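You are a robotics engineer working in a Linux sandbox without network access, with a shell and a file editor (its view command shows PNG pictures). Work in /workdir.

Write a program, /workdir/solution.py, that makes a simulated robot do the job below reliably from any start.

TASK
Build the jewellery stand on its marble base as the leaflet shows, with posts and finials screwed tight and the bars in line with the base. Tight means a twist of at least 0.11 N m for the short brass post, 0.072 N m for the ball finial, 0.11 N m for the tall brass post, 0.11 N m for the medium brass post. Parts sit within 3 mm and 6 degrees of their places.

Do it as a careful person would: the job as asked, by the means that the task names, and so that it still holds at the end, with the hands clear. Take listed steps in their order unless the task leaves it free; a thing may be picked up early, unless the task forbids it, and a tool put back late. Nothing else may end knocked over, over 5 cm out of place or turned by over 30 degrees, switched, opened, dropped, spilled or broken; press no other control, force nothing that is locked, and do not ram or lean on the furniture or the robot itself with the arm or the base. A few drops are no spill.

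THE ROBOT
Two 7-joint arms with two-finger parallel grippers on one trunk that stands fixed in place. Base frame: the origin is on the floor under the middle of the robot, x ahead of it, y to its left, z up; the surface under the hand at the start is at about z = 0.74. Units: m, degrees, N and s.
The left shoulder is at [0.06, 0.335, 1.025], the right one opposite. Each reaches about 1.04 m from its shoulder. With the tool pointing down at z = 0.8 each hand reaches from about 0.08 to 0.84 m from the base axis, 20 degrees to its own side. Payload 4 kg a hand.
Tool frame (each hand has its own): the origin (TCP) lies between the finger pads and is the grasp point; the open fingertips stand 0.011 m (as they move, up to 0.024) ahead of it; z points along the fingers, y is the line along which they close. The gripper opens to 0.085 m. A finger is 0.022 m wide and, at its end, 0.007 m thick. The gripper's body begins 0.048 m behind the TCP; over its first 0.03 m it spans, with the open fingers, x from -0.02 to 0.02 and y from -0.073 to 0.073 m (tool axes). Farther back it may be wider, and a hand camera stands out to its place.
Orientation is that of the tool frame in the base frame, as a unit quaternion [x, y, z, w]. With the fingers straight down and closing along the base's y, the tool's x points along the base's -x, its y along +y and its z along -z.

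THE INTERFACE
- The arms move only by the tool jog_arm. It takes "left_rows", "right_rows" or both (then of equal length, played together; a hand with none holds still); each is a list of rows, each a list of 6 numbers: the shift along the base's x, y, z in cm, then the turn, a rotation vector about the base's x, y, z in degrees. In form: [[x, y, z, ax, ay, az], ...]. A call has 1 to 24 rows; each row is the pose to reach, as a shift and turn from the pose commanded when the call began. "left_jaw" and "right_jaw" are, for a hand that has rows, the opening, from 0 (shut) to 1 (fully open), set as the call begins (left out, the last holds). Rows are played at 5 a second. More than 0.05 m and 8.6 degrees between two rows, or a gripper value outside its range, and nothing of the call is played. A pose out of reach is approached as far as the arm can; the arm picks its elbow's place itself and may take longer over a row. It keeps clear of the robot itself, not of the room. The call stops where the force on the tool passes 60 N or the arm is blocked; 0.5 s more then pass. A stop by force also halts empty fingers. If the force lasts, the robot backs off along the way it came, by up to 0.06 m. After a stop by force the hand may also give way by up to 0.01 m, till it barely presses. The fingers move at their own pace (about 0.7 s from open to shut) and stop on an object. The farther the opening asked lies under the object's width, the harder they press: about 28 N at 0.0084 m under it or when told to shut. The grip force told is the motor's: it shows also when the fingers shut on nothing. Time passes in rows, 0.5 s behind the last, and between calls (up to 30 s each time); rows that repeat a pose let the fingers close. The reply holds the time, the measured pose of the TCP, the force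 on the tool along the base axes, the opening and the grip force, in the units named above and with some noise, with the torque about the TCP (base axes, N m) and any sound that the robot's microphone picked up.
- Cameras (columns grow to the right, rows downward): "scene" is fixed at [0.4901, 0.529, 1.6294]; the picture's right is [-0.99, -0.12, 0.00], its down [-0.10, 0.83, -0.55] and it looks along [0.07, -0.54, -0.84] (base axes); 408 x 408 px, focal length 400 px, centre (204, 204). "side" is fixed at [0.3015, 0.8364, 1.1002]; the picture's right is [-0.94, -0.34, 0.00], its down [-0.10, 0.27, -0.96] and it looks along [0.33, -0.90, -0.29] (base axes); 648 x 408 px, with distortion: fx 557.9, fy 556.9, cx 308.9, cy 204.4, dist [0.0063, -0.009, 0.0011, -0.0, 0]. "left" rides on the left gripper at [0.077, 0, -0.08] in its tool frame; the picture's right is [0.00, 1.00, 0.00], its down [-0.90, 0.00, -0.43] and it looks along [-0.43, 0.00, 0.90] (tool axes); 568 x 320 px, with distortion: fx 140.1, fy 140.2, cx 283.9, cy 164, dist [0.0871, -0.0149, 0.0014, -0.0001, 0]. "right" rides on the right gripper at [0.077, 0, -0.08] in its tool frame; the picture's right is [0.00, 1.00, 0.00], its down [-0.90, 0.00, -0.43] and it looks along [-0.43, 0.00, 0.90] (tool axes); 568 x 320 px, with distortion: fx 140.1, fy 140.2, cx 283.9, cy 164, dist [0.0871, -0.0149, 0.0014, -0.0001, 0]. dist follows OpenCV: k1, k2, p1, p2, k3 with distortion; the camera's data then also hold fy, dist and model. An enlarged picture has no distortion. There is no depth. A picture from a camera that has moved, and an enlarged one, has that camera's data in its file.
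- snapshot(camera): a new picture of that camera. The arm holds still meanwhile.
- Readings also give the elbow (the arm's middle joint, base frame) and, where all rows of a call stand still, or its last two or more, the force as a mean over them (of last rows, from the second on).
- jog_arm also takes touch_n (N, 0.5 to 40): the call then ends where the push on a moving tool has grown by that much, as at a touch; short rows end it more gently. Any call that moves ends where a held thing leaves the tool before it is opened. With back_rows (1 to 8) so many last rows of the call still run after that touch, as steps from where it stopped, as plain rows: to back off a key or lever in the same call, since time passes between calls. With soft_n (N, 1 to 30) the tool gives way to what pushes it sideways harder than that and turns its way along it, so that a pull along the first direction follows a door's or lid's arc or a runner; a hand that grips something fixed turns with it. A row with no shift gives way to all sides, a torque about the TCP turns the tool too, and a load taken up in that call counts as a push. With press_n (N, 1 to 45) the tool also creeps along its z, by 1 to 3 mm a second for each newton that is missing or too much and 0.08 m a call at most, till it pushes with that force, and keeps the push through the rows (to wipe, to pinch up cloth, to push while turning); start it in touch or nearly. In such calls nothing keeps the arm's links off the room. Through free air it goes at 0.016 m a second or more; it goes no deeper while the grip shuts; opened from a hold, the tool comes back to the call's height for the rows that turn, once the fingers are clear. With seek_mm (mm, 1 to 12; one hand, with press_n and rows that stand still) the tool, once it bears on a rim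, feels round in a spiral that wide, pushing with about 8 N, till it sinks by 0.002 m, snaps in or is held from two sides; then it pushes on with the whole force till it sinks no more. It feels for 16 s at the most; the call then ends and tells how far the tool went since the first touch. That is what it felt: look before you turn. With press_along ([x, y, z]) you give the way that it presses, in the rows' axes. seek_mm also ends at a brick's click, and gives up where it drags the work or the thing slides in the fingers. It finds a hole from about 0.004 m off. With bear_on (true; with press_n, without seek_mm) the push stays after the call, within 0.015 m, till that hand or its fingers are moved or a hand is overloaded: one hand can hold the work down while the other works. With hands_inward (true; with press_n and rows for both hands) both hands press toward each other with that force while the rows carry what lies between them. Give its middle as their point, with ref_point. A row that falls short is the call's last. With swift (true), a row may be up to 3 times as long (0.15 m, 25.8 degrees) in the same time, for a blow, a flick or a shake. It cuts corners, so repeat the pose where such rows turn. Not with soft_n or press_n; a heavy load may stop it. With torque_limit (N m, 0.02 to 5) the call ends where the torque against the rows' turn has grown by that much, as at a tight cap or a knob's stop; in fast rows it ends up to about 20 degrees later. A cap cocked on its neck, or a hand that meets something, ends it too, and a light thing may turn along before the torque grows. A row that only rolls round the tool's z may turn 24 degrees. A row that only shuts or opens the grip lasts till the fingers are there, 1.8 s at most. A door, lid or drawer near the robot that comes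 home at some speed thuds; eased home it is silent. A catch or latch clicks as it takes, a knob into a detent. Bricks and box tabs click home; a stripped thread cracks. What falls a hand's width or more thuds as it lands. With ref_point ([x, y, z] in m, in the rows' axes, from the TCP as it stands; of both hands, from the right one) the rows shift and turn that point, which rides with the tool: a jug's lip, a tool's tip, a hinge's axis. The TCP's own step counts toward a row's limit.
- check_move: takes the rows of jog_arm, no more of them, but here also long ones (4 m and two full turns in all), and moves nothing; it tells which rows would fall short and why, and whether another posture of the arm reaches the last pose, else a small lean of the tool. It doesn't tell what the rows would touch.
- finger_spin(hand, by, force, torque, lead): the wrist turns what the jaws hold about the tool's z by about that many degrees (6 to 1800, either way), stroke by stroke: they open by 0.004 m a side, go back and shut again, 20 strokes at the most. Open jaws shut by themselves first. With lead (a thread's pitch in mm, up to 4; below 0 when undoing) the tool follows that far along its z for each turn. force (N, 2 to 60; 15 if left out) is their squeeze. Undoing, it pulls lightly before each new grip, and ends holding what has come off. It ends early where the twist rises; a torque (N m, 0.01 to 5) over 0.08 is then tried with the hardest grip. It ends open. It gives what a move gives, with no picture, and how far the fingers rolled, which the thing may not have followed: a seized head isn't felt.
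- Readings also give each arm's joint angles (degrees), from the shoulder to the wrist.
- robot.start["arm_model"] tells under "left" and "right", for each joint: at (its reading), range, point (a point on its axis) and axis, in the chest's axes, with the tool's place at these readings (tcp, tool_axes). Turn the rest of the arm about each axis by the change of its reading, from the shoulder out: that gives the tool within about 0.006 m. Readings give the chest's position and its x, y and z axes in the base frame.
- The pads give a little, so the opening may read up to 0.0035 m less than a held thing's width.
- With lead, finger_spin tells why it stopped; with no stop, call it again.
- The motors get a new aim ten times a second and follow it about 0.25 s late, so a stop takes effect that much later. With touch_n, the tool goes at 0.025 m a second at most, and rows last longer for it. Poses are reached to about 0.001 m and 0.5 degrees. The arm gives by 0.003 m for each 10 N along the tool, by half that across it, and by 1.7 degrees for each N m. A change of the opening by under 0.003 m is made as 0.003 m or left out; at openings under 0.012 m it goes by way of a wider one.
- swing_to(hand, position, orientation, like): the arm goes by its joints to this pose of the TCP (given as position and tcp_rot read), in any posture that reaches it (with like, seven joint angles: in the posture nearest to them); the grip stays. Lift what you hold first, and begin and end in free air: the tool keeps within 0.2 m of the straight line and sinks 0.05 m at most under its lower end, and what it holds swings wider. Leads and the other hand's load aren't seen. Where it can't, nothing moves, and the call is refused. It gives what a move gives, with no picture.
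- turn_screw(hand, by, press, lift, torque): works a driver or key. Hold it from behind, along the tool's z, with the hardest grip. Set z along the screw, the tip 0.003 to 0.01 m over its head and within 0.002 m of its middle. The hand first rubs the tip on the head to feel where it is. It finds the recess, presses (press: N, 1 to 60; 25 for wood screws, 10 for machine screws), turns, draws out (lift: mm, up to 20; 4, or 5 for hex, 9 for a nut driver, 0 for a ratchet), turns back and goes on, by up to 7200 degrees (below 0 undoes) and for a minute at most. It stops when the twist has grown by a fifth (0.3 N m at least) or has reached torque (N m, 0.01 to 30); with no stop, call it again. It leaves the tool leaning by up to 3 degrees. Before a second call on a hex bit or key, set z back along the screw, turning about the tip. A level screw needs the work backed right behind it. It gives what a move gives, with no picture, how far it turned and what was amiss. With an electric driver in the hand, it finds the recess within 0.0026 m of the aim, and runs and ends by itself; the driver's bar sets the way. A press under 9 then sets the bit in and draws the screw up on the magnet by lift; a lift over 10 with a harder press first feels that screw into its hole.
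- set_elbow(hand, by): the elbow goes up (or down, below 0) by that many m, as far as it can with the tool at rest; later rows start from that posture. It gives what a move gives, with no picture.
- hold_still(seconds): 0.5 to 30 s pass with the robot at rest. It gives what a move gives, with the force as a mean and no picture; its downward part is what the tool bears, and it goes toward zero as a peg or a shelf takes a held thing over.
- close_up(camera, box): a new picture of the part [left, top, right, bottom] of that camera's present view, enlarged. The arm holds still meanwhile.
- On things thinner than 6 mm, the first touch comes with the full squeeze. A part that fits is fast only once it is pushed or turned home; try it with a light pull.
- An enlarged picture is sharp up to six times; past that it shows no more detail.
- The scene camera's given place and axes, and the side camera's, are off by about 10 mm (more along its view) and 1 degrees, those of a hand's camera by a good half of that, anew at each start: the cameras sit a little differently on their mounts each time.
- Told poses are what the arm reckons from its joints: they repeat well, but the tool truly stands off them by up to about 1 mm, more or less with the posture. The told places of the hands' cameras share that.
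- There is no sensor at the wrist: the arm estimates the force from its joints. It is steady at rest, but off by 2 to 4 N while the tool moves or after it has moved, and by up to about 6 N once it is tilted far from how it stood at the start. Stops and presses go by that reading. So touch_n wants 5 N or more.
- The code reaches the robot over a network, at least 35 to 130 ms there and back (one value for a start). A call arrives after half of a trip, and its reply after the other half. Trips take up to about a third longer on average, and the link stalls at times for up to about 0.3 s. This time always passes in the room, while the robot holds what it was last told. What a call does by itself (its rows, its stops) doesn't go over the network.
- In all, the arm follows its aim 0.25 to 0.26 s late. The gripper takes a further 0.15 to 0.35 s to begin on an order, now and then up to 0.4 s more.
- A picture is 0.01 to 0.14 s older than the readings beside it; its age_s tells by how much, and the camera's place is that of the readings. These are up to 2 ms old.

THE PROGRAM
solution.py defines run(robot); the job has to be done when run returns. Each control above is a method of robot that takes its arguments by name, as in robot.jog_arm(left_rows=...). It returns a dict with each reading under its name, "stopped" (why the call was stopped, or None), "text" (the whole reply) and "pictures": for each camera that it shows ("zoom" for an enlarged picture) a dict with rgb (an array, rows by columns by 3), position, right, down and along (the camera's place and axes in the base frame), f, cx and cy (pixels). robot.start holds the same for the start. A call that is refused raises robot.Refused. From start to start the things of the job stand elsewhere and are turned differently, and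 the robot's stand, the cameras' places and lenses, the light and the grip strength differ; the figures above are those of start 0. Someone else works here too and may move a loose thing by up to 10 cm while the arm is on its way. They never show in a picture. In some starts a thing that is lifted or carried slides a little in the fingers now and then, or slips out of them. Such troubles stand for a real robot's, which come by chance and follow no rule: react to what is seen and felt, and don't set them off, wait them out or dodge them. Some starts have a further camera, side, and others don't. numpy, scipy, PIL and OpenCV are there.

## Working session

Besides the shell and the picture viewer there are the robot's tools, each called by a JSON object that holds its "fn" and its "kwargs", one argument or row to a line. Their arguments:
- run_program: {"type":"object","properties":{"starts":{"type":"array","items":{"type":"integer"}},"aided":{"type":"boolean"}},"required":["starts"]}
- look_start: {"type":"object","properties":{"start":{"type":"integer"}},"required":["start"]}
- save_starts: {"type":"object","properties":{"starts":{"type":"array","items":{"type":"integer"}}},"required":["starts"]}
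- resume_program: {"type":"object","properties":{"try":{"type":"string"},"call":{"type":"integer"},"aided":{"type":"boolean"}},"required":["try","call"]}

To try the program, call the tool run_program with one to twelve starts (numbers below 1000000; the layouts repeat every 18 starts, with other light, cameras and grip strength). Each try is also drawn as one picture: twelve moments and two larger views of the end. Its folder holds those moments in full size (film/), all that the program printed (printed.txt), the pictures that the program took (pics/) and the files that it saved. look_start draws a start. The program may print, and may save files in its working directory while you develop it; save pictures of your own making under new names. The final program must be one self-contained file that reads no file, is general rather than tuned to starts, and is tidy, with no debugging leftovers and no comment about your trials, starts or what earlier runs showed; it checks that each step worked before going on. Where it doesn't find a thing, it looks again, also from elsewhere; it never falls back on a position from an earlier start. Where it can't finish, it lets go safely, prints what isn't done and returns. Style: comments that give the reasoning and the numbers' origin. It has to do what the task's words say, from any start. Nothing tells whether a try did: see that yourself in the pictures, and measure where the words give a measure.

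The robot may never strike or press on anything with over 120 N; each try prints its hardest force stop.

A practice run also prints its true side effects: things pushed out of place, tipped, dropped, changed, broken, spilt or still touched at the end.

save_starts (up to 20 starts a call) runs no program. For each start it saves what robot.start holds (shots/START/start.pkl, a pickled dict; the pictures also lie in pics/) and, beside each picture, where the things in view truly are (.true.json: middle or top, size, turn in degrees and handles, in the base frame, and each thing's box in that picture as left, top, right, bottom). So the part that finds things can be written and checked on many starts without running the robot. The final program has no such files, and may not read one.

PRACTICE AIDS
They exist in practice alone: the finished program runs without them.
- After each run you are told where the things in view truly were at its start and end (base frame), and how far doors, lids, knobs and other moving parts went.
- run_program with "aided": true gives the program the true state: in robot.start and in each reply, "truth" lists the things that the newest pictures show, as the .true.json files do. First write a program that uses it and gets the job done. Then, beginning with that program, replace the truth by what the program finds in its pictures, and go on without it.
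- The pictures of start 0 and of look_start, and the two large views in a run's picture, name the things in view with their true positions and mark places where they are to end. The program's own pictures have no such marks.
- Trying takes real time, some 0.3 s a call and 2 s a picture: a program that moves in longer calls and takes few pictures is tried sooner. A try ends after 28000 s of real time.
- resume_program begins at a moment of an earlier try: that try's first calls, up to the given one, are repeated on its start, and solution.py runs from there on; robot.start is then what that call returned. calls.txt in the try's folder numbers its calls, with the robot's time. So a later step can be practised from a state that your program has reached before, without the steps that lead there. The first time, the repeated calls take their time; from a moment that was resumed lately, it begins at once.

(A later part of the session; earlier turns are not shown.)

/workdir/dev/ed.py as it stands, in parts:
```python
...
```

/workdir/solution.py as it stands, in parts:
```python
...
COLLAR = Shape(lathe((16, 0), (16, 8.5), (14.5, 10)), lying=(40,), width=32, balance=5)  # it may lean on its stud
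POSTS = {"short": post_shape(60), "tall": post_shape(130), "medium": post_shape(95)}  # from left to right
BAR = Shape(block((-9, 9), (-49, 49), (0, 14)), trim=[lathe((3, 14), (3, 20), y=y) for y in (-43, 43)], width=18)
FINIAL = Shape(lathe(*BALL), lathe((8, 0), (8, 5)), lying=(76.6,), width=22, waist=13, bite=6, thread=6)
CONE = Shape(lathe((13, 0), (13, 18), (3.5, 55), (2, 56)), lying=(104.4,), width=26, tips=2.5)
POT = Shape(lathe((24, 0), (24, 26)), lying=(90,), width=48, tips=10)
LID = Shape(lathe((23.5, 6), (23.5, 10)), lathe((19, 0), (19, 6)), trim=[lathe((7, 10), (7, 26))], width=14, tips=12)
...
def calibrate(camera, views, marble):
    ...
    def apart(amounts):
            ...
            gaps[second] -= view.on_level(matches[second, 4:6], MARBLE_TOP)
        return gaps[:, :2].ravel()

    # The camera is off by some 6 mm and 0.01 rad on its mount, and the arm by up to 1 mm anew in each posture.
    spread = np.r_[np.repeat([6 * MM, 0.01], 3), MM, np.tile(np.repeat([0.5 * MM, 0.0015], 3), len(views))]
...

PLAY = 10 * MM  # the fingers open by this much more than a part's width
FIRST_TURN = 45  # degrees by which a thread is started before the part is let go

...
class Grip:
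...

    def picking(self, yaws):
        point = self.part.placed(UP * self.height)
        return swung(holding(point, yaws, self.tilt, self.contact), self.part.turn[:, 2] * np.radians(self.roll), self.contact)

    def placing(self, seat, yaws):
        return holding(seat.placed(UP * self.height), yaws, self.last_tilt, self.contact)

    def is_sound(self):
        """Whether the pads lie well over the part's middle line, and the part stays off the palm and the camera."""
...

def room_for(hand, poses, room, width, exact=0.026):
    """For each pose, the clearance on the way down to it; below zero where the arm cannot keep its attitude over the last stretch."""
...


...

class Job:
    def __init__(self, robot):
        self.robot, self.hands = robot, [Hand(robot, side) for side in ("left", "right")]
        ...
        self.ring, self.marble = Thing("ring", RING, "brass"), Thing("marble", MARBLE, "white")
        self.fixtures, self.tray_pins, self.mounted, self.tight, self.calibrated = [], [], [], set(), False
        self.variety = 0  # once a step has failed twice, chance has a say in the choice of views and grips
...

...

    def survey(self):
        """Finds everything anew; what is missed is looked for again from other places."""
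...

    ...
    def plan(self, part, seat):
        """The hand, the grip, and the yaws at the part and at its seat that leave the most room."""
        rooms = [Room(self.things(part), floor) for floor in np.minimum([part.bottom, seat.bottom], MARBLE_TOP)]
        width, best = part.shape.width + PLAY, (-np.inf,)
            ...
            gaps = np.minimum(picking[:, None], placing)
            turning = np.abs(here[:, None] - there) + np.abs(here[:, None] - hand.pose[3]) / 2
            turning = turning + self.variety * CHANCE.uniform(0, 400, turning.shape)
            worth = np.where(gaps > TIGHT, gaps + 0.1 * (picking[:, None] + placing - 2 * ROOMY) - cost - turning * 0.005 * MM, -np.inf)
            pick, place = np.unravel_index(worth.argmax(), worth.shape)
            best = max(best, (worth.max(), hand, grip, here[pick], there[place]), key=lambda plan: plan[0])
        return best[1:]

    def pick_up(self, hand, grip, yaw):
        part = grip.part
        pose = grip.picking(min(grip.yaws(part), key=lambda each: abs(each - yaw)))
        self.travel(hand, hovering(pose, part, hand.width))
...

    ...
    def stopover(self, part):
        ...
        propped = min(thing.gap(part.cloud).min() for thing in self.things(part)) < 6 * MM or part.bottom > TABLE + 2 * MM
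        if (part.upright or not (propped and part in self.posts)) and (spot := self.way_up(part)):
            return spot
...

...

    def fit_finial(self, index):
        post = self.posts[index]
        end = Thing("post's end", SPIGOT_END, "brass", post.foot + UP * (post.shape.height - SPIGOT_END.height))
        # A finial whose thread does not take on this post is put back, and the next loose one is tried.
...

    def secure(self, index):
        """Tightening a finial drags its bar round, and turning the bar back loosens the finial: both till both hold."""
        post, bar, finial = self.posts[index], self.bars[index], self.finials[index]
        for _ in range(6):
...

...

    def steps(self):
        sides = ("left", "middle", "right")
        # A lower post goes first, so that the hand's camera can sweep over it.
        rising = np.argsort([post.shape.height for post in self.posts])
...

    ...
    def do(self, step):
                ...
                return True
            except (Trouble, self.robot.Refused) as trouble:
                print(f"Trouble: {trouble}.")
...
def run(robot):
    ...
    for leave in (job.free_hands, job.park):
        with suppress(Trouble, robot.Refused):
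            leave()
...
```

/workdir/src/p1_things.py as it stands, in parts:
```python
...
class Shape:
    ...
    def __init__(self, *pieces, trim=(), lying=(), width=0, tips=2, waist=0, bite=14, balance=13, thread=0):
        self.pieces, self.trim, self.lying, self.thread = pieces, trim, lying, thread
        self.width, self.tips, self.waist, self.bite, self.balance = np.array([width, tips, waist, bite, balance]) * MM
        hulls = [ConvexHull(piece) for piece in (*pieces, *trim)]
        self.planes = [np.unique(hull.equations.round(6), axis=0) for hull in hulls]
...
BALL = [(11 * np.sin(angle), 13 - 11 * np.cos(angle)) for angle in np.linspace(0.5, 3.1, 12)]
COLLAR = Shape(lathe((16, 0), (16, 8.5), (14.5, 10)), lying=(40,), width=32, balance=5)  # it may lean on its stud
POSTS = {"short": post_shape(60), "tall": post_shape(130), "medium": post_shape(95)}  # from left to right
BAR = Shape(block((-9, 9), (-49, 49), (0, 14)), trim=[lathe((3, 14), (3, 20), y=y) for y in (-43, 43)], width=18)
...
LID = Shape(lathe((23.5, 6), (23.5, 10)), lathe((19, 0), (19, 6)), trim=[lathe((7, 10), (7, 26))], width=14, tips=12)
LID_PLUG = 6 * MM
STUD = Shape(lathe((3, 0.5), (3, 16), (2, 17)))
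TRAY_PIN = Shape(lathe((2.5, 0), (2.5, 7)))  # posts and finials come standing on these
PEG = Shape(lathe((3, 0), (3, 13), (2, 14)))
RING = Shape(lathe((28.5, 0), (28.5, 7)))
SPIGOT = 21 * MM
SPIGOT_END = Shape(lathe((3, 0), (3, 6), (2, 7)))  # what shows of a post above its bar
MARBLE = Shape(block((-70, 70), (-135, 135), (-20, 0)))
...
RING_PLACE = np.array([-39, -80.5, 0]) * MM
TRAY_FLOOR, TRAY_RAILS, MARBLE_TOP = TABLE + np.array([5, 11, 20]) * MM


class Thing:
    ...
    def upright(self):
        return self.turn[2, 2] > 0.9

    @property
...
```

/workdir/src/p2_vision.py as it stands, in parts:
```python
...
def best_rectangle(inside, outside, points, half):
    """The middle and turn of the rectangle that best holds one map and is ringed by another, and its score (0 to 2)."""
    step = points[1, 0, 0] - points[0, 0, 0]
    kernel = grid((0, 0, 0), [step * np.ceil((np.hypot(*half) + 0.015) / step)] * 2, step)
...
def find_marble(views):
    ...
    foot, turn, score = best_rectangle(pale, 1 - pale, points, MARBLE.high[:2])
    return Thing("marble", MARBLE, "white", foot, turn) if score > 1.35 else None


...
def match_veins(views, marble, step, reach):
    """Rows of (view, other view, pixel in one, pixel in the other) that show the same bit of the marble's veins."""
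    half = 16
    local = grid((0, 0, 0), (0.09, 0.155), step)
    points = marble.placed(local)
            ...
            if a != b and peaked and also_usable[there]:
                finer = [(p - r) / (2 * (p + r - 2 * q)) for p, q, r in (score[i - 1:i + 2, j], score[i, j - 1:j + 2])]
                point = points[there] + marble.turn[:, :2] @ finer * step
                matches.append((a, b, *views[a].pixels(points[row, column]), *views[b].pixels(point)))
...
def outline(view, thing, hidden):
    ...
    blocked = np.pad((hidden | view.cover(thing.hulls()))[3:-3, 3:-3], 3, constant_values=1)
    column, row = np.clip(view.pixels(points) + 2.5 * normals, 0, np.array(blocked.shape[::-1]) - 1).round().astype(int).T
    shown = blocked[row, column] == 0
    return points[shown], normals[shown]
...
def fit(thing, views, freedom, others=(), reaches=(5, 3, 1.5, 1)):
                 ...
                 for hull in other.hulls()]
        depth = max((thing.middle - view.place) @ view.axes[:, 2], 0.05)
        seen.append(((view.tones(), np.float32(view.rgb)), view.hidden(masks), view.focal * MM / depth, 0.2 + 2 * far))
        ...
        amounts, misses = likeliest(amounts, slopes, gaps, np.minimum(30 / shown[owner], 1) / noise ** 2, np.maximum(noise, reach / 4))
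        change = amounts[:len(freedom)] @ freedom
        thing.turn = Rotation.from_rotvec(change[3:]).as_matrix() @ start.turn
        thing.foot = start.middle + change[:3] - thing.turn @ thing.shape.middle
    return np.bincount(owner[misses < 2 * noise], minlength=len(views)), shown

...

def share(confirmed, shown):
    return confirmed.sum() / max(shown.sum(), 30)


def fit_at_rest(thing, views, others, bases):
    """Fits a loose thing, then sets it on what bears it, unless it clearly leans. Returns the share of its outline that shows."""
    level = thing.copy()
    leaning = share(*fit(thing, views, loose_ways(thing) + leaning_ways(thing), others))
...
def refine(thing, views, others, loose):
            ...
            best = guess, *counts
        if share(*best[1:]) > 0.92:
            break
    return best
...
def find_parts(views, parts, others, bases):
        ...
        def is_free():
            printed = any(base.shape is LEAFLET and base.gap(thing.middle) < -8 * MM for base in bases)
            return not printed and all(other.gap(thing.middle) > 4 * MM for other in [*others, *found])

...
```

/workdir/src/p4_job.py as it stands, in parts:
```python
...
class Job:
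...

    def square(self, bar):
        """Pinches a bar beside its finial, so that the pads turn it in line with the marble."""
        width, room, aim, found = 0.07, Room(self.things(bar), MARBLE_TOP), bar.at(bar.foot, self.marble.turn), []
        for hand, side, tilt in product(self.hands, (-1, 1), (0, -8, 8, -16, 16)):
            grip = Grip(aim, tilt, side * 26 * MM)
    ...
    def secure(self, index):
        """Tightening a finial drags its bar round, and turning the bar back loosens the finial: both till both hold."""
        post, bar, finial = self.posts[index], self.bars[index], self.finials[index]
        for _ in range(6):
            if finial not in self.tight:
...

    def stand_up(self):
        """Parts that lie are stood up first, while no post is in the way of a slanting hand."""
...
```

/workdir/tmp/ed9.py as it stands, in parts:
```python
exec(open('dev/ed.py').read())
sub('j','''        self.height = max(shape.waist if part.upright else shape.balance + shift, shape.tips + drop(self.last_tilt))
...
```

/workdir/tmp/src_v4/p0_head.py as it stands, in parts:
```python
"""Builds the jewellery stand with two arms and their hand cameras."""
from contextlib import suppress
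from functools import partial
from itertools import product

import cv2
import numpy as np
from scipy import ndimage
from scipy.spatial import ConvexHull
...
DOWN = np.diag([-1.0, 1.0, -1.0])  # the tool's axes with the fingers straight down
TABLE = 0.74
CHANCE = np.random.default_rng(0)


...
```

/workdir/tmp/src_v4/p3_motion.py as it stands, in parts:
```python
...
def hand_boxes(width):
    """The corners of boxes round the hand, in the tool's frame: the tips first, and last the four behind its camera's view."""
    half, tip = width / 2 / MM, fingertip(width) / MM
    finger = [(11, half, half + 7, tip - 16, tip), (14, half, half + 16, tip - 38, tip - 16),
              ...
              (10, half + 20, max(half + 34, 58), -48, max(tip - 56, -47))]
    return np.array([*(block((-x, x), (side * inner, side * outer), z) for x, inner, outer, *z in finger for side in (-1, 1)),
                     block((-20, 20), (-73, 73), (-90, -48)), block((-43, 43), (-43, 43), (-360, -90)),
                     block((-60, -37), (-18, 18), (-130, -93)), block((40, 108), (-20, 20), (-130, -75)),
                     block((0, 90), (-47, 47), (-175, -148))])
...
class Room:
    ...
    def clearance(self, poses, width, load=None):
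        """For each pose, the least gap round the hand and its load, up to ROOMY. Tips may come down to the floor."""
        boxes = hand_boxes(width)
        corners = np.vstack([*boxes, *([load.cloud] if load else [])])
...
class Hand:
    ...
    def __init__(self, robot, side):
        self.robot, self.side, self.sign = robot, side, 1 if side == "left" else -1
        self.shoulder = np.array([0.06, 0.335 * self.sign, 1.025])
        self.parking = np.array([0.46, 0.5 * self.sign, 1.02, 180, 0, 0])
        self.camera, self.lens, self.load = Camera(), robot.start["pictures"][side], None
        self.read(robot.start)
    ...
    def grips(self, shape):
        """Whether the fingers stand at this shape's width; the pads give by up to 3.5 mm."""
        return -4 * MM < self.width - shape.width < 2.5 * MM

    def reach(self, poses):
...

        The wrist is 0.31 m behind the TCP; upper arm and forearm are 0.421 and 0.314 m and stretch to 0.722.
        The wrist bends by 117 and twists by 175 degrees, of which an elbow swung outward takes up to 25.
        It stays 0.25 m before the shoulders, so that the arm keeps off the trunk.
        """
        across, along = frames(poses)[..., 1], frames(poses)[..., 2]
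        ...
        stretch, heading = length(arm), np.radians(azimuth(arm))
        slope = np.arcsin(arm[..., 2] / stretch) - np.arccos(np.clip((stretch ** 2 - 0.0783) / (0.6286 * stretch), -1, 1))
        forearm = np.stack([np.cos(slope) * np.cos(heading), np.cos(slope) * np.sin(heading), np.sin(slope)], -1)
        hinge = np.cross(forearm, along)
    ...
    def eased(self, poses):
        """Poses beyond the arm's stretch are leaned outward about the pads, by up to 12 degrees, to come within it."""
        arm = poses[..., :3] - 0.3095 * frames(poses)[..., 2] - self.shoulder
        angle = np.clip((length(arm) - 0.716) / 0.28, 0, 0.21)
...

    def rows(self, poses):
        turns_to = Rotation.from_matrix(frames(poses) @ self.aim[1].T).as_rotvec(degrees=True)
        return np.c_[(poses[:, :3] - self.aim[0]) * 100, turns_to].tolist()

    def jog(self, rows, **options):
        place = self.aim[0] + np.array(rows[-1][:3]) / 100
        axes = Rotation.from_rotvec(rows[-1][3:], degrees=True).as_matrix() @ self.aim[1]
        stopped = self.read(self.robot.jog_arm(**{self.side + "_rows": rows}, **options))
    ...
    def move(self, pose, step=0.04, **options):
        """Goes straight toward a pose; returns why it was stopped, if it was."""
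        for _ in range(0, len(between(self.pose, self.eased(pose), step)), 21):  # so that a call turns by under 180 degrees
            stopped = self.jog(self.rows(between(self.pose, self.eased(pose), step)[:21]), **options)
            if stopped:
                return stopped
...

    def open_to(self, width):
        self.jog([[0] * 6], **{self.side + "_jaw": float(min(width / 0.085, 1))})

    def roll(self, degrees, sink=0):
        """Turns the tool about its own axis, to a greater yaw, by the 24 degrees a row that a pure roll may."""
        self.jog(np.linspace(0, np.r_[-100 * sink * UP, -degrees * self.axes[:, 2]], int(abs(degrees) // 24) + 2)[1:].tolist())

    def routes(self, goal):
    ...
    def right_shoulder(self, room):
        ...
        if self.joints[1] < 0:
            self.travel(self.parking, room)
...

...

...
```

```bash
cd /workdir; cp -r src tmp/src_v5; cat > tmp/ed10.py <<'E'
exec(open('dev/ed.py').read())
sub('j','''    def square(self, bar):
        """Pinches a bar beside its finial, so that the pads turn it in line with the marble."""
        width, room, aim, found = 0.07, Room(self.things(bar), MARBLE_TOP), bar.at(bar.foot, self.marble.turn), []
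''','''    def turn_bar(self, bar, skew):
        """Pinches a bar beside its finial, so that the pads turn it to this many degrees from the marble's line."""
        width, room, found = 0.07, Room(self.things(bar), MARBLE_TOP), []
        aim = bar.at(bar.foot, turned("z", self.marble.yaw + skew))
''')
cut('j','''        post, bar, finial = self.posts[index], self.bars[index], self.finials[index]
''','''    def stand_up''','''        post, bar, finial, lead = self.posts[index], self.bars[index], self.finials[index], 0
        for again in range(6):
            if finial not in self.tight:
                # 0.072 N m is asked for; on the ball the pads slip at about 0.2.
                self.screw(finial, post.top - SPIGOT_END.height, (0.15, 0.15, 0.1), force=60)
            skew = self.look_at_bar(bar, finial)
            if abs(skew) < 3:  # half of what the task allows
                return
            # If tightening anew has dragged the bar again, it is set back past the line by as much.
            lead = np.clip(lead - skew, 0, 10) if again else 0
            self.tight.discard(finial)
            self.turn_bar(bar, lead)
        raise Trouble(f"the bar on the {post.name} does not stay in line")

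''')
E
python tmp/ed10.py; for r in runs/027_*; do echo "${r:9}: $(grep -c 'holds False' $r/log.txt) holdsF, $(grep -c 'tight False' $r/log.txt) tightF, ins: $(grep INSERTED $r/log.txt | sed 's/.*\[ *\([^ ]*\) *\([^ ]*\) *\([^ ]*\) *\]$/\3/' | tr '\n' ' ') $(grep -c 'at post.s end\|at stud\|at peg\|at ring' $r/log.txt) $(tail -1 $r/log.txt | cut -c14-)"; done; grep -h "heard\|REFUSED" runs/027_*/log.txt | cut -c14-80 | sort | uniq -c | sort -rn | head; grep -h "stopped" runs/027_*/log.txt | cut -c14- | sed 's/(\[.*//; s/row [0-9]*//; s/rolled: [0-9.]*//' | sort | uniq -c | sort -rn | head -20
```

```text
start73: 0 holdsF, 0 tightF, ins: -0. -0.2 -0.1 -0.4 -0.3 -0.2 0.5 0.3 -0. -0.6 -0.3 0.1 -0.3 -0. -0.2 -0.2 -0.4  10  cpu 78 rss 245
start74: 0 holdsF, 0 tightF, ins: 0.1 0. -0.2 -0.2 -0.3 -0.2 0.2 0.2 -0.2 -0. 0. -0.5 0. 0.3 0. 1.3 -0.2  10  cpu 81 rss 245
start75: 0 holdsF, 0 tightF, ins: -0.1 0.4 0.2 1.5 0.1 -0.4 -0. -0.2 -0.2 -0.3 -1.1 -0.2 0. 0. -0.4 0. -0.  10  cpu 70 rss 244
start76: 0 holdsF, 0 tightF, ins: -0.1 -0.3 0. -0.1 -0.1 -0.3 0. 0.1 -0. 0.9 0.5 -0.2 -0. 0.1 -0.4 -3.6 -0.3  10  cpu 76 rss 246
start78: 0 holdsF, 0 tightF, ins: -0.1 -0.3 0. -0.1 -0.2 -0.3 -0.2 -0.1 -0.3 0. -1. -0.3 0. -0. -0.1 -0.1 2.4  10  cpu 99 rss 274
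start79: 1 holdsF, 0 tightF, ins: 0.1 -0.1 0.3 -2.2 -0.2 -0.4 -1.2 -0.8 1.3 -0.4 -0.1 -0.2 -0.2 -1.5 -0.9 0.9 0.5  10  cpu 119 rss 271
start82: 0 holdsF, 0 tightF, ins: -0.1 -0. -0.2 2.2 0.6 -0.3 0.1 0.2 -0.1 0.2 -0.3 -0.6 0. -0.1 -0.2 -3.3 -0.5  10  cpu 98 rss 275
start83: 0 holdsF, 0 tightF, ins: -0.4 -0. 0.3 1.5 -0.2 -0.3 -0.1 -0.4 -0. -0.6 -0.5 0. -1.7 -0.2 0. -0. 0.  10  cpu 95 rss 269
start84: 0 holdsF, 0 tightF, ins: 0.1 -0. 0. 0.3 1.7 0.1 -0.2 0.1 -0. -0.4 -0.6 -0.3 -0.2 0.1 0. 0. -0.2  10  cpu 119 rss 262
start87: 0 holdsF, 0 tightF, ins: 1.9 0. 0.1 -0. 0. -0.1 -0.2 -0.2 -0.4 -0.3 -0.3 -0. 0.1 -0. 0. 0.2 0.1  11  cpu 77 rss 245
start88: 0 holdsF, 0 tightF, ins: -0.1 -0. -0.3 -0.4 -0.3 0.5 0.1 0. -0.2 0.1 -0.2 -0.7 -0.2 -0.2 0.1 -2.8 -0.2  10  cpu 72 rss 244
start89: 0 holdsF, 0 tightF, ins: -0.1 -0.2 -0. -0.3 -0.4 -0.1 0.2 -1.9 -0.3 -0.8 0.7 -0.1 0.1 0.1 0.2 -0.2 -0.  10  cpu 72 rss 245
    150      fingers  | strokes: 2 | stopped: the twist at the wrist rose to the torque asked for
    144      stopped in  (left hand): TOUCH 
     93      stopped in  (right hand): TOUCH 
      2      stopped in  (left hand): the held thing left the tool 
      1      stopped in  (right hand): the held thing left the tool 
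```

```bash
cd /workdir; awk 'length>120{print FILENAME":"FNR": "length}' src/*.py | wc -l; python -c "
import numpy as np; print(np.__version__, np.bincount([],minlength=2))"; python -m pyflakes --version 2>&1 | head -1; python -m pycodestyle --version 2>&1 | head -1; python dev/mk.py plain; python - <<'E'
import re,ast
s=open('solution.py').read()
names=set()
for n in ast.walk(ast.parse(s)):
    if isinstance(n,(ast.FunctionDef,ast.ClassDef)): names.add(n.name)
    if isinstance(n,ast.Name) and isinstance(n.ctx,ast.Store): names.add(n.id)
    if isinstance(n,ast.Attribute) and isinstance(n.ctx,ast.Store): names.add(n.attr)
    if isinstance(n,ast.arg): names.add(n.arg)
print([n for n in names if len(re.findall(r'\b'+n+r'\b',s))<2])
E
python - <<'E'
exec(open('dev/lib.py').read())
ims=[]
for n in range(18):
    S=pickle.load(open(f'shots/{n}/start.pkl','rb')); print(n,list(S['pictures']),end='; ')
E
```

```text
29
2.3.5 [0 0]
python3.13: No module named pyflakes
python3.13: No module named pycodestyle
[]
0 ['scene', 'right', 'left', 'side']; 1 ['scene', 'right', 'left', 'side']; 2 ['scene', 'right', 'left', 'side']; 3 ['scene', 'right', 'left', 'side']; 4 ['scene', 'right', 'left', 'side']; 5 ['scene', 'right', 'left', 'side']; 6 ['scene', 'right', 'left', 'side']; 7 ['scene', 'right', 'left', 'side']; 8 ['scene', 'right', 'left', 'side']; 9 ['scene', 'right', 'left', 'side']; 10 ['scene', 'right', 'left', 'side']; 11 ['scene', 'right', 'left', 'side']; 12 ['scene', 'right', 'left', 'side']; 13 ['scene', 'right', 'left', 'side']; 14 ['scene', 'right', 'left', 'side']; 15 ['scene', 'right', 'left', 'side']; 16 ['scene', 'right', 'left', 'side']; 17 ['scene', 'right', 'left', 'side']; 
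```

```bash
cd /workdir; cat > tmp/l1.py <<'E'
exec(open('dev/lib.py').read())
ims=[]
for run in sorted(glob.glob('runs/027_*')):
    L=load(run[5:]); job=restore(L['states'][2]); lf=[t for t in job.fixtures if t.shape is LEAFLET][0]
    u,w=np.meshgrid(np.linspace(.23,-.23,400),np.linspace(.17,0,148)); P=lf.placed(np.stack([w*.5,u,w*.866],-1))
    best=np.zeros((*u.shape,3),np.uint8)
    for i in (4,10,3,9):
        v=mkview(L,i); px=v.pixels(P).astype(np.float32); im=cv2.remap(v.rgb,px[...,0],px[...,1],cv2.INTER_LINEAR); ok=(im.sum(-1)>0)&(cv2.remap(v.hidden(),px[...,0],px[...,1],cv2.INTER_NEAREST)==0); best[ok]=im[ok]
    ims.append(best)
montage(ims,'tmp/a.png',3)
E
python tmp/l1.py
```

```text
(no output)
```

View /workdir/tmp/a.png

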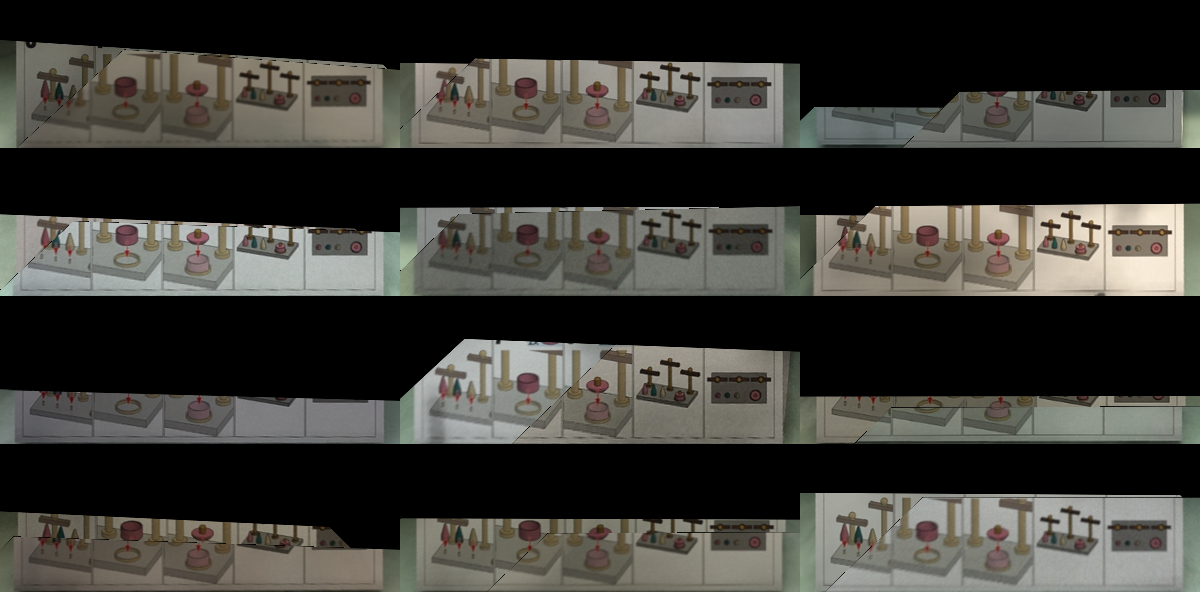

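```bash
cd /workdir; cat > tmp/ed11.py <<'E'
exec(open('dev/ed.py').read())
# ---- head
sub('h','''"""Builds the jewellery stand with two arms and their hand cameras."""
''','''"""Builds the jewellery stand with two arms and their hand cameras.

The cameras are calibrated on the marble's veins, and the parts are found by colour and outline.
Each part is looked at closely, picked up, set on its seat by sight and feel, and looked at again.
Posts and finials are turned home in strokes and proved tight with a torque stop. When a step goes
wrong, the hands are freed, everything is found anew, and the step is tried again.
"""
''')
sub('h','''TABLE = 0.74
CHANCE = np.random.default_rng(0)
''','''TABLE = 0.74  # its height, as the task gives it
CHANCE = np.random.default_rng(0)  # varies the views and grips of a step that keeps failing
''')
# ---- things
sub('t','''        self.width, self.tips, self.waist, self.bite, self.balance = np.array([width, tips, waist, bite, balance]) * MM
''','''        self.width, self.tips, self.waist, self.bite, self.balance = MM * np.r_[width, tips, waist, bite, balance]
''')
sub('t','''COLLAR = Shape(lathe((16, 0), (16, 8.5), (14.5, 10)), lying=(40,), width=32, balance=5)  # it may lean on its stud
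''','''COLLAR = Shape(lathe((16, 0), (16, 8.5), (14.5, 10)), lying=(40,), width=32, balance=5)  # it can lean on its stud
''')
sub('t','''RING = Shape(lathe((28.5, 0), (28.5, 7)))
SPIGOT = 21 * MM
''','''RING = Shape(lathe((28.5, 0), (28.5, 7)))  # the pot's place
SPIGOT = 21 * MM  # its length
''')
sub('t','''LID_PLUG = 6 * MM
''','''LID_PLUG = 6 * MM  # how deep the lid sits in the pot
''')
sub('t','''TRAY_FLOOR, TRAY_RAILS, MARBLE_TOP = TABLE + np.array([5, 11, 20]) * MM
''','''TRAY_FLOOR, TRAY_RAILS, MARBLE_TOP = TABLE + np.array([5, 11, 20]) * MM  # the bars come lying on the rails
''')
sub('t','''        return self.turn[2, 2] > 0.9
''','''        return self.turn[2, 2] > 0.9  # within 26 degrees
''')
# ---- vision
sub('v','''    """The middle and turn of the rectangle that best holds one map and is ringed by another, and its score (0 to 2)."""
''','''    """The middle, turn and score (0 to 2) of the rectangle that best holds one map and is ringed by another."""
''')
sub('v','''    return Thing("marble", MARBLE, "white", foot, turn) if score > 1.35 else None
''','''    return Thing("marble", MARBLE, "white", foot, turn) if score > 1.35 else None  # a bare table scores 1
''')
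sub('v','''    half = 16
    local =''','''    half = 16  # of a patch, in steps
    local =''')
sub('v','''                finer = [(p - r) / (2 * (p + r - 2 * q)) for p, q, r in (score[i - 1:i + 2, j], score[i, j - 1:j + 2])]
''','''                # The top of a parabola through the peak and its two neighbours, each way.
                finer = [(p - r) / (2 * (p + r - 2 * q)) for p, q, r in (score[i - 1:i + 2, j], score[i, j - 1:j + 2])]
''')
sub('v','''    column, row = np.clip(view.pixels(points) + 2.5 * normals, 0, np.array(blocked.shape[::-1]) - 1).round().astype(int).T
''','''    outside = np.clip(view.pixels(points) + 2.5 * normals, 0, np.array(blocked.shape[::-1]) - 1)
    column, row = outside.round().astype(int).T
''')
cut('v','''        depth = max((thing.middle - view.place)''','''        change = amounts[:len(freedom)]''','''        scale = view.focal * MM / max((thing.middle - view.place) @ view.axes[:, 2], 0.05)  # pixels for a mm
        view_error = 0.2 + 2 * far  # mm; the error in the arm's angles counts for more from afar
        seen.append(((view.tones(), np.float32(view.rgb)), view.hidden(masks), scale, view_error))
    for reach in reaches:
        slopes, gaps, owners = [], [], []
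        for index, (view, (image, hidden, scale, view_error)) in enumerate(zip(views, seen)):
            points, normals = outline(view, thing, hidden)
            pixels = view.pixels(points)
            ways = freedom[:, None, :3] + np.cross(freedom[:, None, 3:], points - thing.middle)
            by_thing = ((view.pixels(points + ways / 100) - pixels) * normals).sum(-1).T * 100 / scale
            by_view = np.zeros((len(points), len(views), 3))
            by_view[:, index] = np.c_[normals * view_error, np.full(len(points), 0.15)]
            by_view = by_view.reshape(-1, 3 * len(views))
            slopes.append(np.c_[by_thing, by_view])
            pixels += normals * scale * (by_view @ amounts[len(freedom):])[:, None]
            gaps.append(find_edges(image, pixels, normals, thing.colour, 2 + round(reach * scale)) / scale)
            owners.append(np.full(len(points), index))
        shown, found = np.array([len(each) for each in gaps]), np.isfinite(np.concatenate(gaps))
        slopes, gaps, owners = (np.concatenate(each)[found] for each in (slopes, gaps, owners))
        noise = np.array([0.15 + 0.6 / scale for _, _, scale, _ in seen])[owners]  # mm; 0.6 pixels of it are blur
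        # Neighbouring points err alike, so a view counts as 30 of them at the most.
        weights = np.minimum(30 / shown[owners], 1) / noise ** 2
        amounts, misses = likeliest(amounts, slopes, gaps, weights, np.maximum(noise, reach / 4))
''')
sub('v','np.bincount(owner[misses < 2 * noise]','np.bincount(owners[misses < 2 * noise]')
sub('v','''def share(confirmed, shown):
''','''def share(confirmed, shown):
    """The share of an outline that the counts of fit() confirm; under 30 points prove little."""
''')
sub('v','''    """Fits a loose thing, then sets it on what bears it, unless it clearly leans. Returns the share of its outline that shows."""
''','''    """Fits a loose thing and sets it on what bears it, unless it clearly leans. Returns its share()."""
''')
sub('v','''        if share(*best[1:]) > 0.92:
''','''        if share(*best[1:]) > 0.92:  # a wrong pose never explains this much
''')
sub('v','''            printed = any(base.shape is LEAFLET and base.gap(thing.middle) < -8 * MM for base in bases)
''','''            printed = any(base.shape is LEAFLET and base.gap(thing.middle) < -8 * MM for base in bases)  # a picture
''')
# ---- motion
sub('m','''    """The corners of boxes round the hand, in the tool's frame: the tips first, and last the four behind its camera's view."""
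''','''    """The corners of boxes round the hand, in the tool's frame, from the task's sizes and the gripper's linkage.

    The tips come first. The last five are the palm and, out of the camera's view, the wrist, plug, camera and mount.
    """
''')
sub('m','''    return np.array([*(block((-x, x), (side * inner, side * outer), z) for x, inner, outer, *z in finger for side in (-1, 1)),
                     block((-20, 20), (-73, 73), (-90, -48)), block((-43, 43), (-43, 43), (-360, -90)),
''','''    fingers = [block((-x, x), (side * inner, side * outer), z) for x, inner, outer, *z in finger for side in (-1, 1)]
    return np.array([*fingers, block((-20, 20), (-73, 73), (-90, -48)), block((-43, 43), (-43, 43), (-360, -90)),
''')
sub('m','''        """For each pose, the least gap round the hand and its load, up to ROOMY. Tips may come down to the floor."""
''','''        """For each pose, the least gap round the hand and its load, up to ROOMY. The tips may reach the floor."""
''')
sub('m','''        self.shoulder = np.array([0.06, 0.335 * self.sign, 1.025])
        self.parking = np.array([0.46, 0.5 * self.sign, 1.02, 180, 0, 0])
''','''        self.shoulder = np.array([0.06, 0.335 * self.sign, 1.025])
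        self.parking = np.array([0.46, 0.5 * self.sign, 1.02, 180, 0, 0])  # out of the other hand's way
''')
sub('m','''        slope = np.arcsin(arm[..., 2] / stretch) - np.arccos(np.clip((stretch ** 2 - 0.0783) / (0.6286 * stretch), -1, 1))
''','''        cosine = (stretch ** 2 + 0.3143 ** 2 - 0.4208 ** 2) / (2 * 0.3143 * stretch)  # of the angle at the wrist
        slope = np.arcsin(arm[..., 2] / stretch) - np.arccos(cosine.clip(-1, 1))
''')
sub('m','''        The wrist is 0.31 m behind the TCP; upper arm and forearm are 0.421 and 0.314 m and stretch to 0.722.
        The wrist bends by 117 and twists by 175 degrees, of which an elbow swung outward takes up to 25.
        It stays 0.25 m before the shoulders, so that the arm keeps off the trunk.
''','''        By the arm model, the wrist is 0.31 m behind the TCP; upper arm and forearm are 0.421 and 0.314 m and
        stretch to 0.722. The wrist bends by 117 and twists by 175 degrees, of which an elbow swung outward
        takes up to 25. It stays 0.25 m before the shoulders, so that the arm keeps off the trunk.
''')
sub('m','''        """Poses beyond the arm's stretch are leaned outward about the pads, by up to 12 degrees, to come within it."""
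''','''        """Poses beyond the arm's stretch, leaned outward about the pads by up to 12 degrees to come within it."""
''')
sub('m','''    def rows(self, poses):
''','''    def rows(self, poses):
        """Poses as rows of jog_arm."""
''')
sub('m','''    def jog(self, rows, **options):
''','''    def jog(self, rows, **options):
        """Plays rows and watches the load; returns why the call was stopped, if it was."""
''')
sub('m','''        for _ in range(0, len(between(self.pose, self.eased(pose), step)), 21):  # so that a call turns by under 180 degrees
            stopped = self.jog(self.rows(between(self.pose, self.eased(pose), step)[:21]), **options)
''','''        pose, most = self.eased(pose), 21  # rows, so that a call turns by under 180 degrees
        for _ in range(0, len(between(self.pose, pose, step)), most):
            stopped = self.jog(self.rows(between(self.pose, pose, step)[:most]), **options)
''')
sub('m','''        self.jog(np.linspace(0, np.r_[-100 * sink * UP, -degrees * self.axes[:, 2]], int(abs(degrees) // 24) + 2)[1:].tolist())
''','''        last = np.r_[-100 * sink * UP, -degrees * self.axes[:, 2]]
        self.jog(np.linspace(0, last, int(abs(degrees) // 24) + 2)[1:].tolist())
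''')
sub('m','''        """With its upper arm leaning backward (joint 2 below zero), an arm cannot reach across; this swings it round."""
''','''        """An arm whose upper part leans backward (joint 2 below zero) cannot reach across, and is swung round."""
''')
sub('m','''            self.read(self.robot.swing_to(hand=self.side, position=self.parking[:3].tolist(), like=ELBOW_UP,
                                          orientation=Rotation.from_matrix(frames(self.parking)).as_quat().tolist()))
''','''            place, turn = self.parking[:3].tolist(), Rotation.from_matrix(frames(self.parking)).as_quat().tolist()
            self.read(self.robot.swing_to(hand=self.side, position=place, orientation=turn, like=ELBOW_UP))
''')
sub('m','''        """A view that holds these points, enlarged by this much at the most."""
''','''        """A view that holds these points, enlarged by this much at the most; six is as far as pictures are sharp."""
''')
sub('m','''        return View(self.camera, reply["pictures"]["zoom"], blinds + (self.carried().hulls() if past_load and self.load else []))
''','''        if past_load and self.load:
            blinds += self.carried().hulls()
        return View(self.camera, reply["pictures"]["zoom"], blinds)
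''')
sub('m','''    def open_to(self, width):
''','''    def open_to(self, width):
        """Sets the opening; a row that stands still lasts till the fingers are there."""
''')
sub('m','''        return -4 * MM < self.width - shape.width < 2.5 * MM
''','''        return -4 * MM < self.width - shape.width < 2.5 * MM
''')
E
python tmp/ed11.py; awk 'length>120{print FILENAME":"FNR": "$0}' src/*.py | cut -c1-200; grep -n -i -B2 -A6 "plug\|mount" /dev/null; python - <<'E'
print(0.3143**2-0.4208**2)
E
```

```text
src/p4_job.py:48:         """The yaws with which the part can be held when it is like this thing: a bar across its width, a round thing any way."""
src/p4_job.py:55:         return swung(holding(point, yaws, self.tilt, self.contact), self.part.turn[:, 2] * np.radians(self.roll), self.contact)
src/p4_job.py:92:     """For each pose, the clearance on the way down to it; below zero where the arm cannot keep its attitude over the last stretch."""
src/p4_job.py:96:         gaps[within] = np.min([room.clearance(hand.eased(raised(poses[within], lift)), width) for lift in (0, 0.02, 0.045)], 0)
src/p4_job.py:112:             for name, shape, colour in (("collar", COLLAR, "brass"), ("bar", BAR, "walnut"), ("finial", FINIAL, "brass")))
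src/p4_job.py:114:         self.cones = [Thing(f"{colour} cone", CONE, colour) for colour in ("pink", "teal", "cream")]  # as the leaflet shows
src/p4_job.py:117:         self.studs, self.pegs = ([Thing(name, shape, "brass") for _ in STUDS] for name, shape in (("stud", STUD), ("peg", PEG)))
src/p4_job.py:143:         rows = [(0.63, 12, 0.72), (0.5, 20, 0.62)] + [(0.42, 0, 0.46)] * again  # the hand's x and tilt, and the x looked at
src/p4_job.py:154:         """Finds how the hand's camera sits, from the overview and from close views of the marble with the wrist at all of its turns."""
src/p4_job.py:220:         if due in lost and (again or not self.variety) and share(*fit(seat.copy(), views, shifts(*2 * MM * np.eye(3)), built)) > CONFIRMED:
src/p4_job.py:226:         self.tray_pins = self.tray_pins or [Thing("pin", TRAY_PIN, "dark", part.foot) for part in self.posts + self.finials]
src/p4_job.py:274:             hand.load, self.sighted = hand.load.at(hand.load.foot + slid, now.turn @ before.turn.T @ hand.load.turn), now
src/p4_job.py:295:             worth = np.where(gaps > TIGHT, gaps + 0.1 * (picking[:, None] + placing - 2 * ROOMY) - cost - turning * 0.005 * MM, -np.inf)
src/p4_job.py:335:         """The part, turned so, on a few places of the table before the marble, where both hands reach; the freest first."""
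src/p4_job.py:357:         """A free spot from where a part can be gripped anew: standing if possible, else lying so that it can be stood up."""
src/p4_job.py:359:         propped = min(thing.gap(part.cloud).min() for thing in self.things(part)) < 6 * MM or part.bottom > TABLE + 2 * MM
src/p4_job.py:369:         """Looks at a loose part from above a pose; true if it is so far from what was known that a plan has to be made anew."""
-0.07828814999999999
```

```bash
cd /workdir; cat > tmp/ed12.py <<'E'
exec(open('dev/ed.py').read())
sub('j','''PLAY = 10 * MM  # the fingers open by this much more than a part's width
''','''PLAY = 10 * MM  # the fingers open by this much more than a part's width; the parts lie close together
''')
sub('j','''        """The yaws with which the part can be held when it is like this thing: a bar across its width, a round thing any way."""
''','''        """The yaws that hold the part when it is posed like this thing: a bar across, a round thing any way."""
''')
sub('j','''    def picking(self, yaws):
        point = self.part.placed(UP * self.height)
        return swung(holding(point, yaws, self.tilt, self.contact), self.part.turn[:, 2] * np.radians(self.roll), self.contact)

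    def placing(self, seat, yaws):
''','''    def picking(self, yaws):
        """The poses that hold the part where it is."""
        poses = holding(self.part.placed(UP * self.height), yaws, self.tilt, self.contact)
        return swung(poses, self.part.turn[:, 2] * np.radians(self.roll), self.contact)

    def placing(self, seat, yaws):
        """The poses that hold the part at a seat."""
''')
cut('j','''def room_for(hand''','''    return gaps

''','''def room_for(hand, poses, room, width):
    """For each pose, the clearance on the way down to it; below zero if the arm cannot keep its attitude there."""
    gaps = np.full(len(poses), -1.0)
    within = np.minimum(hand.reach(poses), hand.reach(raised(poses, SPIGOT + 5 * MM))) > 4 * MM
    if within.any():
        way = [hand.eased(raised(poses[within], lift)) for lift in (0, 0.02, 0.045)]
        gaps[within] = np.min([room.clearance(level, width) for level in way], 0)
''')
cut('j','''class Job:
''','''        self.fixtures, self.tray_pins''','''def three(name, shape, colour):
    return [Thing(name, shape, colour) for _ in range(3)]


class Job:
    """What is known of the things, and the work on them. Lists of parts run from left to right as they are to end."""

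    def __init__(self, robot):
        self.robot, self.hands = robot, [Hand(robot, side) for side in ("left", "right")]
        # The last two arise where a picture leaves a fit nothing to go on.
        self.setbacks = Trouble, robot.Refused, ValueError, cv2.error
        self.collars, self.bars = three("collar", COLLAR, "brass"), three("bar", BAR, "walnut")
        self.posts = [Thing(f"{size} post", shape, "brass") for size, shape in POSTS.items()]
        self.finials = three("finial", FINIAL, "brass")
        self.cones = [Thing(f"{colour} cone", CONE, colour) for colour in CONE_COLOURS]
        self.pot, self.lid = Thing("pot", POT, "pink"), Thing("lid", LID, "pink")
        self.parts = [*self.collars, *self.posts, *self.bars, *self.finials, *self.cones, self.pot, self.lid]
        self.studs, self.pegs = three("stud", STUD, "brass"), three("peg", PEG, "brass")
        self.ring, self.marble = Thing("ring", RING, "brass"), Thing("marble", MARBLE, "white")
''')
sub('t','''  # from left to right
BAR''','''  # the leaflet's order
BAR''')
sub('t','''POT = Shape(''','''CONE_COLOURS = "pink", "teal", "cream"  # the leaflet's order
POT = Shape(''')
sub('j','''        rows = [(0.63, 12, 0.72), (0.5, 20, 0.62)] + [(0.42, 0, 0.46)] * again  # the hand's x and tilt, and the x looked at
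''','''        # The hand's x and tilt, and the x looked at; together they take in what the arms can reach of the table.
        rows = [(0.63, 12, 0.72), (0.5, 20, 0.62)] + [(0.42, 0, 0.46)] * again
''')
sub('j','''        """Finds how the hand's camera sits, from the overview and from close views of the marble with the wrist at all of its turns."""
''','''        """Finds how the hand's camera sits, from the overview and from close views of the marble from all round."""
''')
cut('j','''        if due in lost and (again or''','''    def survey''','''        # If that has led to trouble twice, the seat is first searched from elsewhere for a part that leans there.
        if due in lost and (again or not self.variety):
            if share(*fit(seat.copy(), views, shifts(*2 * MM * np.eye(3)), built)) > CONFIRMED:
                due.foot, due.turn = seat.foot, seat.turn
                lost.remove(due)
        # A part that was seen before and is not due yet may be hidden for now; it is looked at when its turn comes.
        if any(not again or part is due or part.foot is None for part in lost):
            raise Trouble("not to be seen: " + ", ".join(part.name for part in lost))
        if not self.tray_pins:
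            self.tray_pins = [Thing("pin", TRAY_PIN, "dark", part.foot) for part in self.posts + self.finials]

''')
sub('j','''            hand.load, self.sighted = hand.load.at(hand.load.foot + slid, now.turn @ before.turn.T @ hand.load.turn), now
''','''            hand.load = hand.load.at(hand.load.foot + slid, now.turn @ before.turn.T @ hand.load.turn)
            self.sighted = now
''')
cut('j','''            turning = np.abs(here[:, None] - there)''','''            pick, place = np.unravel''','''            turning = np.abs(here[:, None] - there) + np.abs(here[:, None] - hand.pose[3]) / 2
            turning = turning + self.variety * CHANCE.uniform(0, 400, turning.shape)
            # The tighter end counts most; 200 degrees of turning weigh as much as a mm of clearance.
            worth = gaps + 0.1 * (picking[:, None] + placing - 2 * ROOMY) - cost - turning / 200 * MM
            worth[gaps <= TIGHT] = -np.inf
''')
sub('j','''        """The part, turned so, on a few places of the table before the marble, where both hands reach; the freest first."""
''','''        """The part, turned so, on the freest few places before the marble, where both hands reach."""
''')
cut('j','''        """A free spot from where a part can be gripped anew''','''        if (part.upright or not (propped''','''        """A free spot for a fresh grip on a part: standing if possible, else lying so that it can be stood up."""
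        # A post falls over if it is stood up 7 degrees out of true, so it is first laid where nothing can prop it.
        nearest = min(thing.gap(part.cloud).min() for thing in self.things(part))
        propped = nearest < 6 * MM or part.bottom > TABLE + 2 * MM
''')
sub('j','''        """Looks at a loose part from above a pose; true if it is so far from what was known that a plan has to be made anew."""
''','''        """Looks at a loose part from above a pose; true if it is so far off that a plan has to be made anew."""
''')
sub('j','''    def pick_up(self, hand, grip, yaw):
''','''    def pick_up(self, hand, grip, yaw):
        """Grips a part, checks its width, notes how it sits in the fingers, and lifts it off its pin."""
''')
sub('j','''        """The hand, the grip, and the yaws at the part and at its seat that leave the most room."""
''','''        """The hand, the grip, and the yaws at the part and at its seat that leave the most room, if any will do."""
''')
sub('j','''    def fit_finial(self, index):
''','''    def fit_finial(self, index):
        """The finials look alike; they are tried in the order in which they came."""
''')
sub('j','''        """Tightening a finial drags its bar round, and turning the bar back loosens the finial: both till both hold."""
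''','''        """Tightening a finial drags its bar round, and turning that back loosens the finial: both, till both hold."""
''')
sub('j','''    def steps(self):
''','''    def steps(self):
        """The leaflet's steps in their order, each with its name."""
''')
sub('j','''            except (Trouble, self.robot.Refused) as trouble:''','''            except self.setbacks as trouble:''')
sub('j','''        with suppress(Trouble, robot.Refused):''','''        with suppress(*job.setbacks):''')
E
python tmp/ed12.py; awk 'length>120{print FILENAME":"FNR": "$0}' src/*.py | cut -c1-200; python dev/mk.py plain; wc solution.py; (python dev/k1.py '[0,2,10]' > tmp/o1.txt 2>&1 & python dev/v11.py 027_start73 027_start79 > tmp/o2.txt 2>&1; wait); cat tmp/o1.txt tmp/o2.txt | cut -c1-260; grep -h -A1 SURVEY runs/027_start73/log.txt | head -1
```

```text
 1658 11482 89813 solution.py
0 ([], array([0., 0., 0.]))
   col:l0 col:l0 col:l0 sho:l-6 [l290] med:l6 [r290] tal:l0 [l290] bar:r6 bar:r0 bar:r0 fin:l0 [l120] fin:l6 [l295] fin:l0 [l295] pin:r12 tea:r12 cre:r0 pot:r0 lid:r0 [r295] [l120]
   sim 1316 calls 739 pics 198 cpu 34
2 ([], array([0., 0., 0.]))
   cre:l-38>57 col:l0 col:l0 col:l0 sho:l-6 [l290] med:l6 [r290] tal:l0 [l290] bar:r6 bar:r0 bar:r0 fin:l0 [l120] fin:l6 [l295] fin:l0 [l295] pin:r12 tea:r12 cre:l24 pot:r0 lid:r0 [r295] [l120]
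   sim 1351 calls 754 pics 201 cpu 31
10 ([], array([ 0.05, -0.1 ,  0.  ]))
   col:l0 col:l6 col:r0 sho:l6 [l285] med:l24 [r285] tal:l12 [r285] bar:r6 bar:r0 bar:r18s20 fin:l0 [l120] fin:r12 [r295] fin:l18 [r295] pin:r-6 tea:r12 cre:r18 pot:r-6 lid:r0 [r295] [r120]
   sim 1373 calls 753 pics 198 cpu 31
Traceback (most recent call last):
  File "/workdir/dev/v11.py", line 12, in <module>
    job=Job(types.SimpleNamespace(start=pickle.load(open('shots/0/start.pkl','rb'))))
  File "src/p4_job.py", line 120, in __init__
    self.setbacks = Trouble, robot.Refused, ValueError, cv2.error
                             ^^^^^^^^^^^^^
AttributeError: 'types.SimpleNamespace' object has no attribute 'Refused'
[  60   83.2] SURVEY [0.5732 0.0104] -0.1 [('tray', [0.6, 0.278], -4), ('tray', [0.62, -0.27], 1), ('leaflet', [0.774, 0.049], 4)]
```

```bash
cd /workdir; sed -i "s/job=Job(types.SimpleNamespace(start=/job=Job(types.SimpleNamespace(Refused=KeyError,start=/" dev/v11.py; python dev/v11.py 027_start73 | cut -c1-260; sed -i 's/for p in \[\*pick(s.posts, 3).*/for p in [*pick(s.posts, 2), *pick(s.finials, 2), *pick(s.cones, 1), *pick(s.bars, 3), *pick(s.collars, 2), *pick([s.pot, s.lid], 1)]:/' dev/drop.py; grep -n "for p in" dev/drop.py; python dev/mk.py extra=dev/drop.py; rm -rf runs/00* runs/01* runs/02[0-2]*
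```

```text
027_start73 [0.573 0.01  0.76 ] -0.05 [('tray', [0.6, 0.278], -4), ('tray', [0.62, -0.27], 1), ('leaflet', [0.774, 0.049], 4)] cpu [10.  7. 16.]
    coll0.91 coll0.89 coll0.87 fini0.77 teal0.96 fini0.81 fini0.75 bar0.98 bar0.93 pink0.95 shor0.84 crea0.93 bar0.95 tall0.93 pot0.85 medi0.85 lid0.90
8:    for p in [*pick(s.posts, 2), *pick(s.finials, 2), *pick(s.cones, 1), *pick(s.bars, 3), *pick(s.collars, 2), *pick([s.pot, s.lid], 1)]:
29:    if any(p not in s.mounted for p in need): DEV['step'] = n; return True
Traceback (most recent call last):
  File "/workdir/dev/v11.py", line 24, in <module>
    print('   ',' '.join(TR)); print('   ',' '.join(f"{p.name[:4]}{((p.middle-true_of(p,T)['centre'])*1000).round().astype(int)}" for p in job.parts if p.foot is not None))
                                           ~~~~~~~~^^^^^^^^^^^^^^^^^^^^^^^^^^^^^^^^^^^^^^^^^^^^^^^^^^^^^^^^^^^^^^^^^^^^^^^^^^^^^^^^^^^^^^^^^^^^^^^^^^^^^^^^^^^^^^^^^^^^^^^^
  File "/workdir/dev/v11.py", line 24, in <genexpr>
    print('   ',' '.join(TR)); print('   ',' '.join(f"{p.name[:4]}{((p.middle-true_of(p,T)['centre'])*1000).round().astype(int)}" for p in job.parts if p.foot is not None))
                                                                              ~~~~~~~~~~~~^^^^^^^^^^
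TypeError: 'NoneType' object is not subscriptable
```

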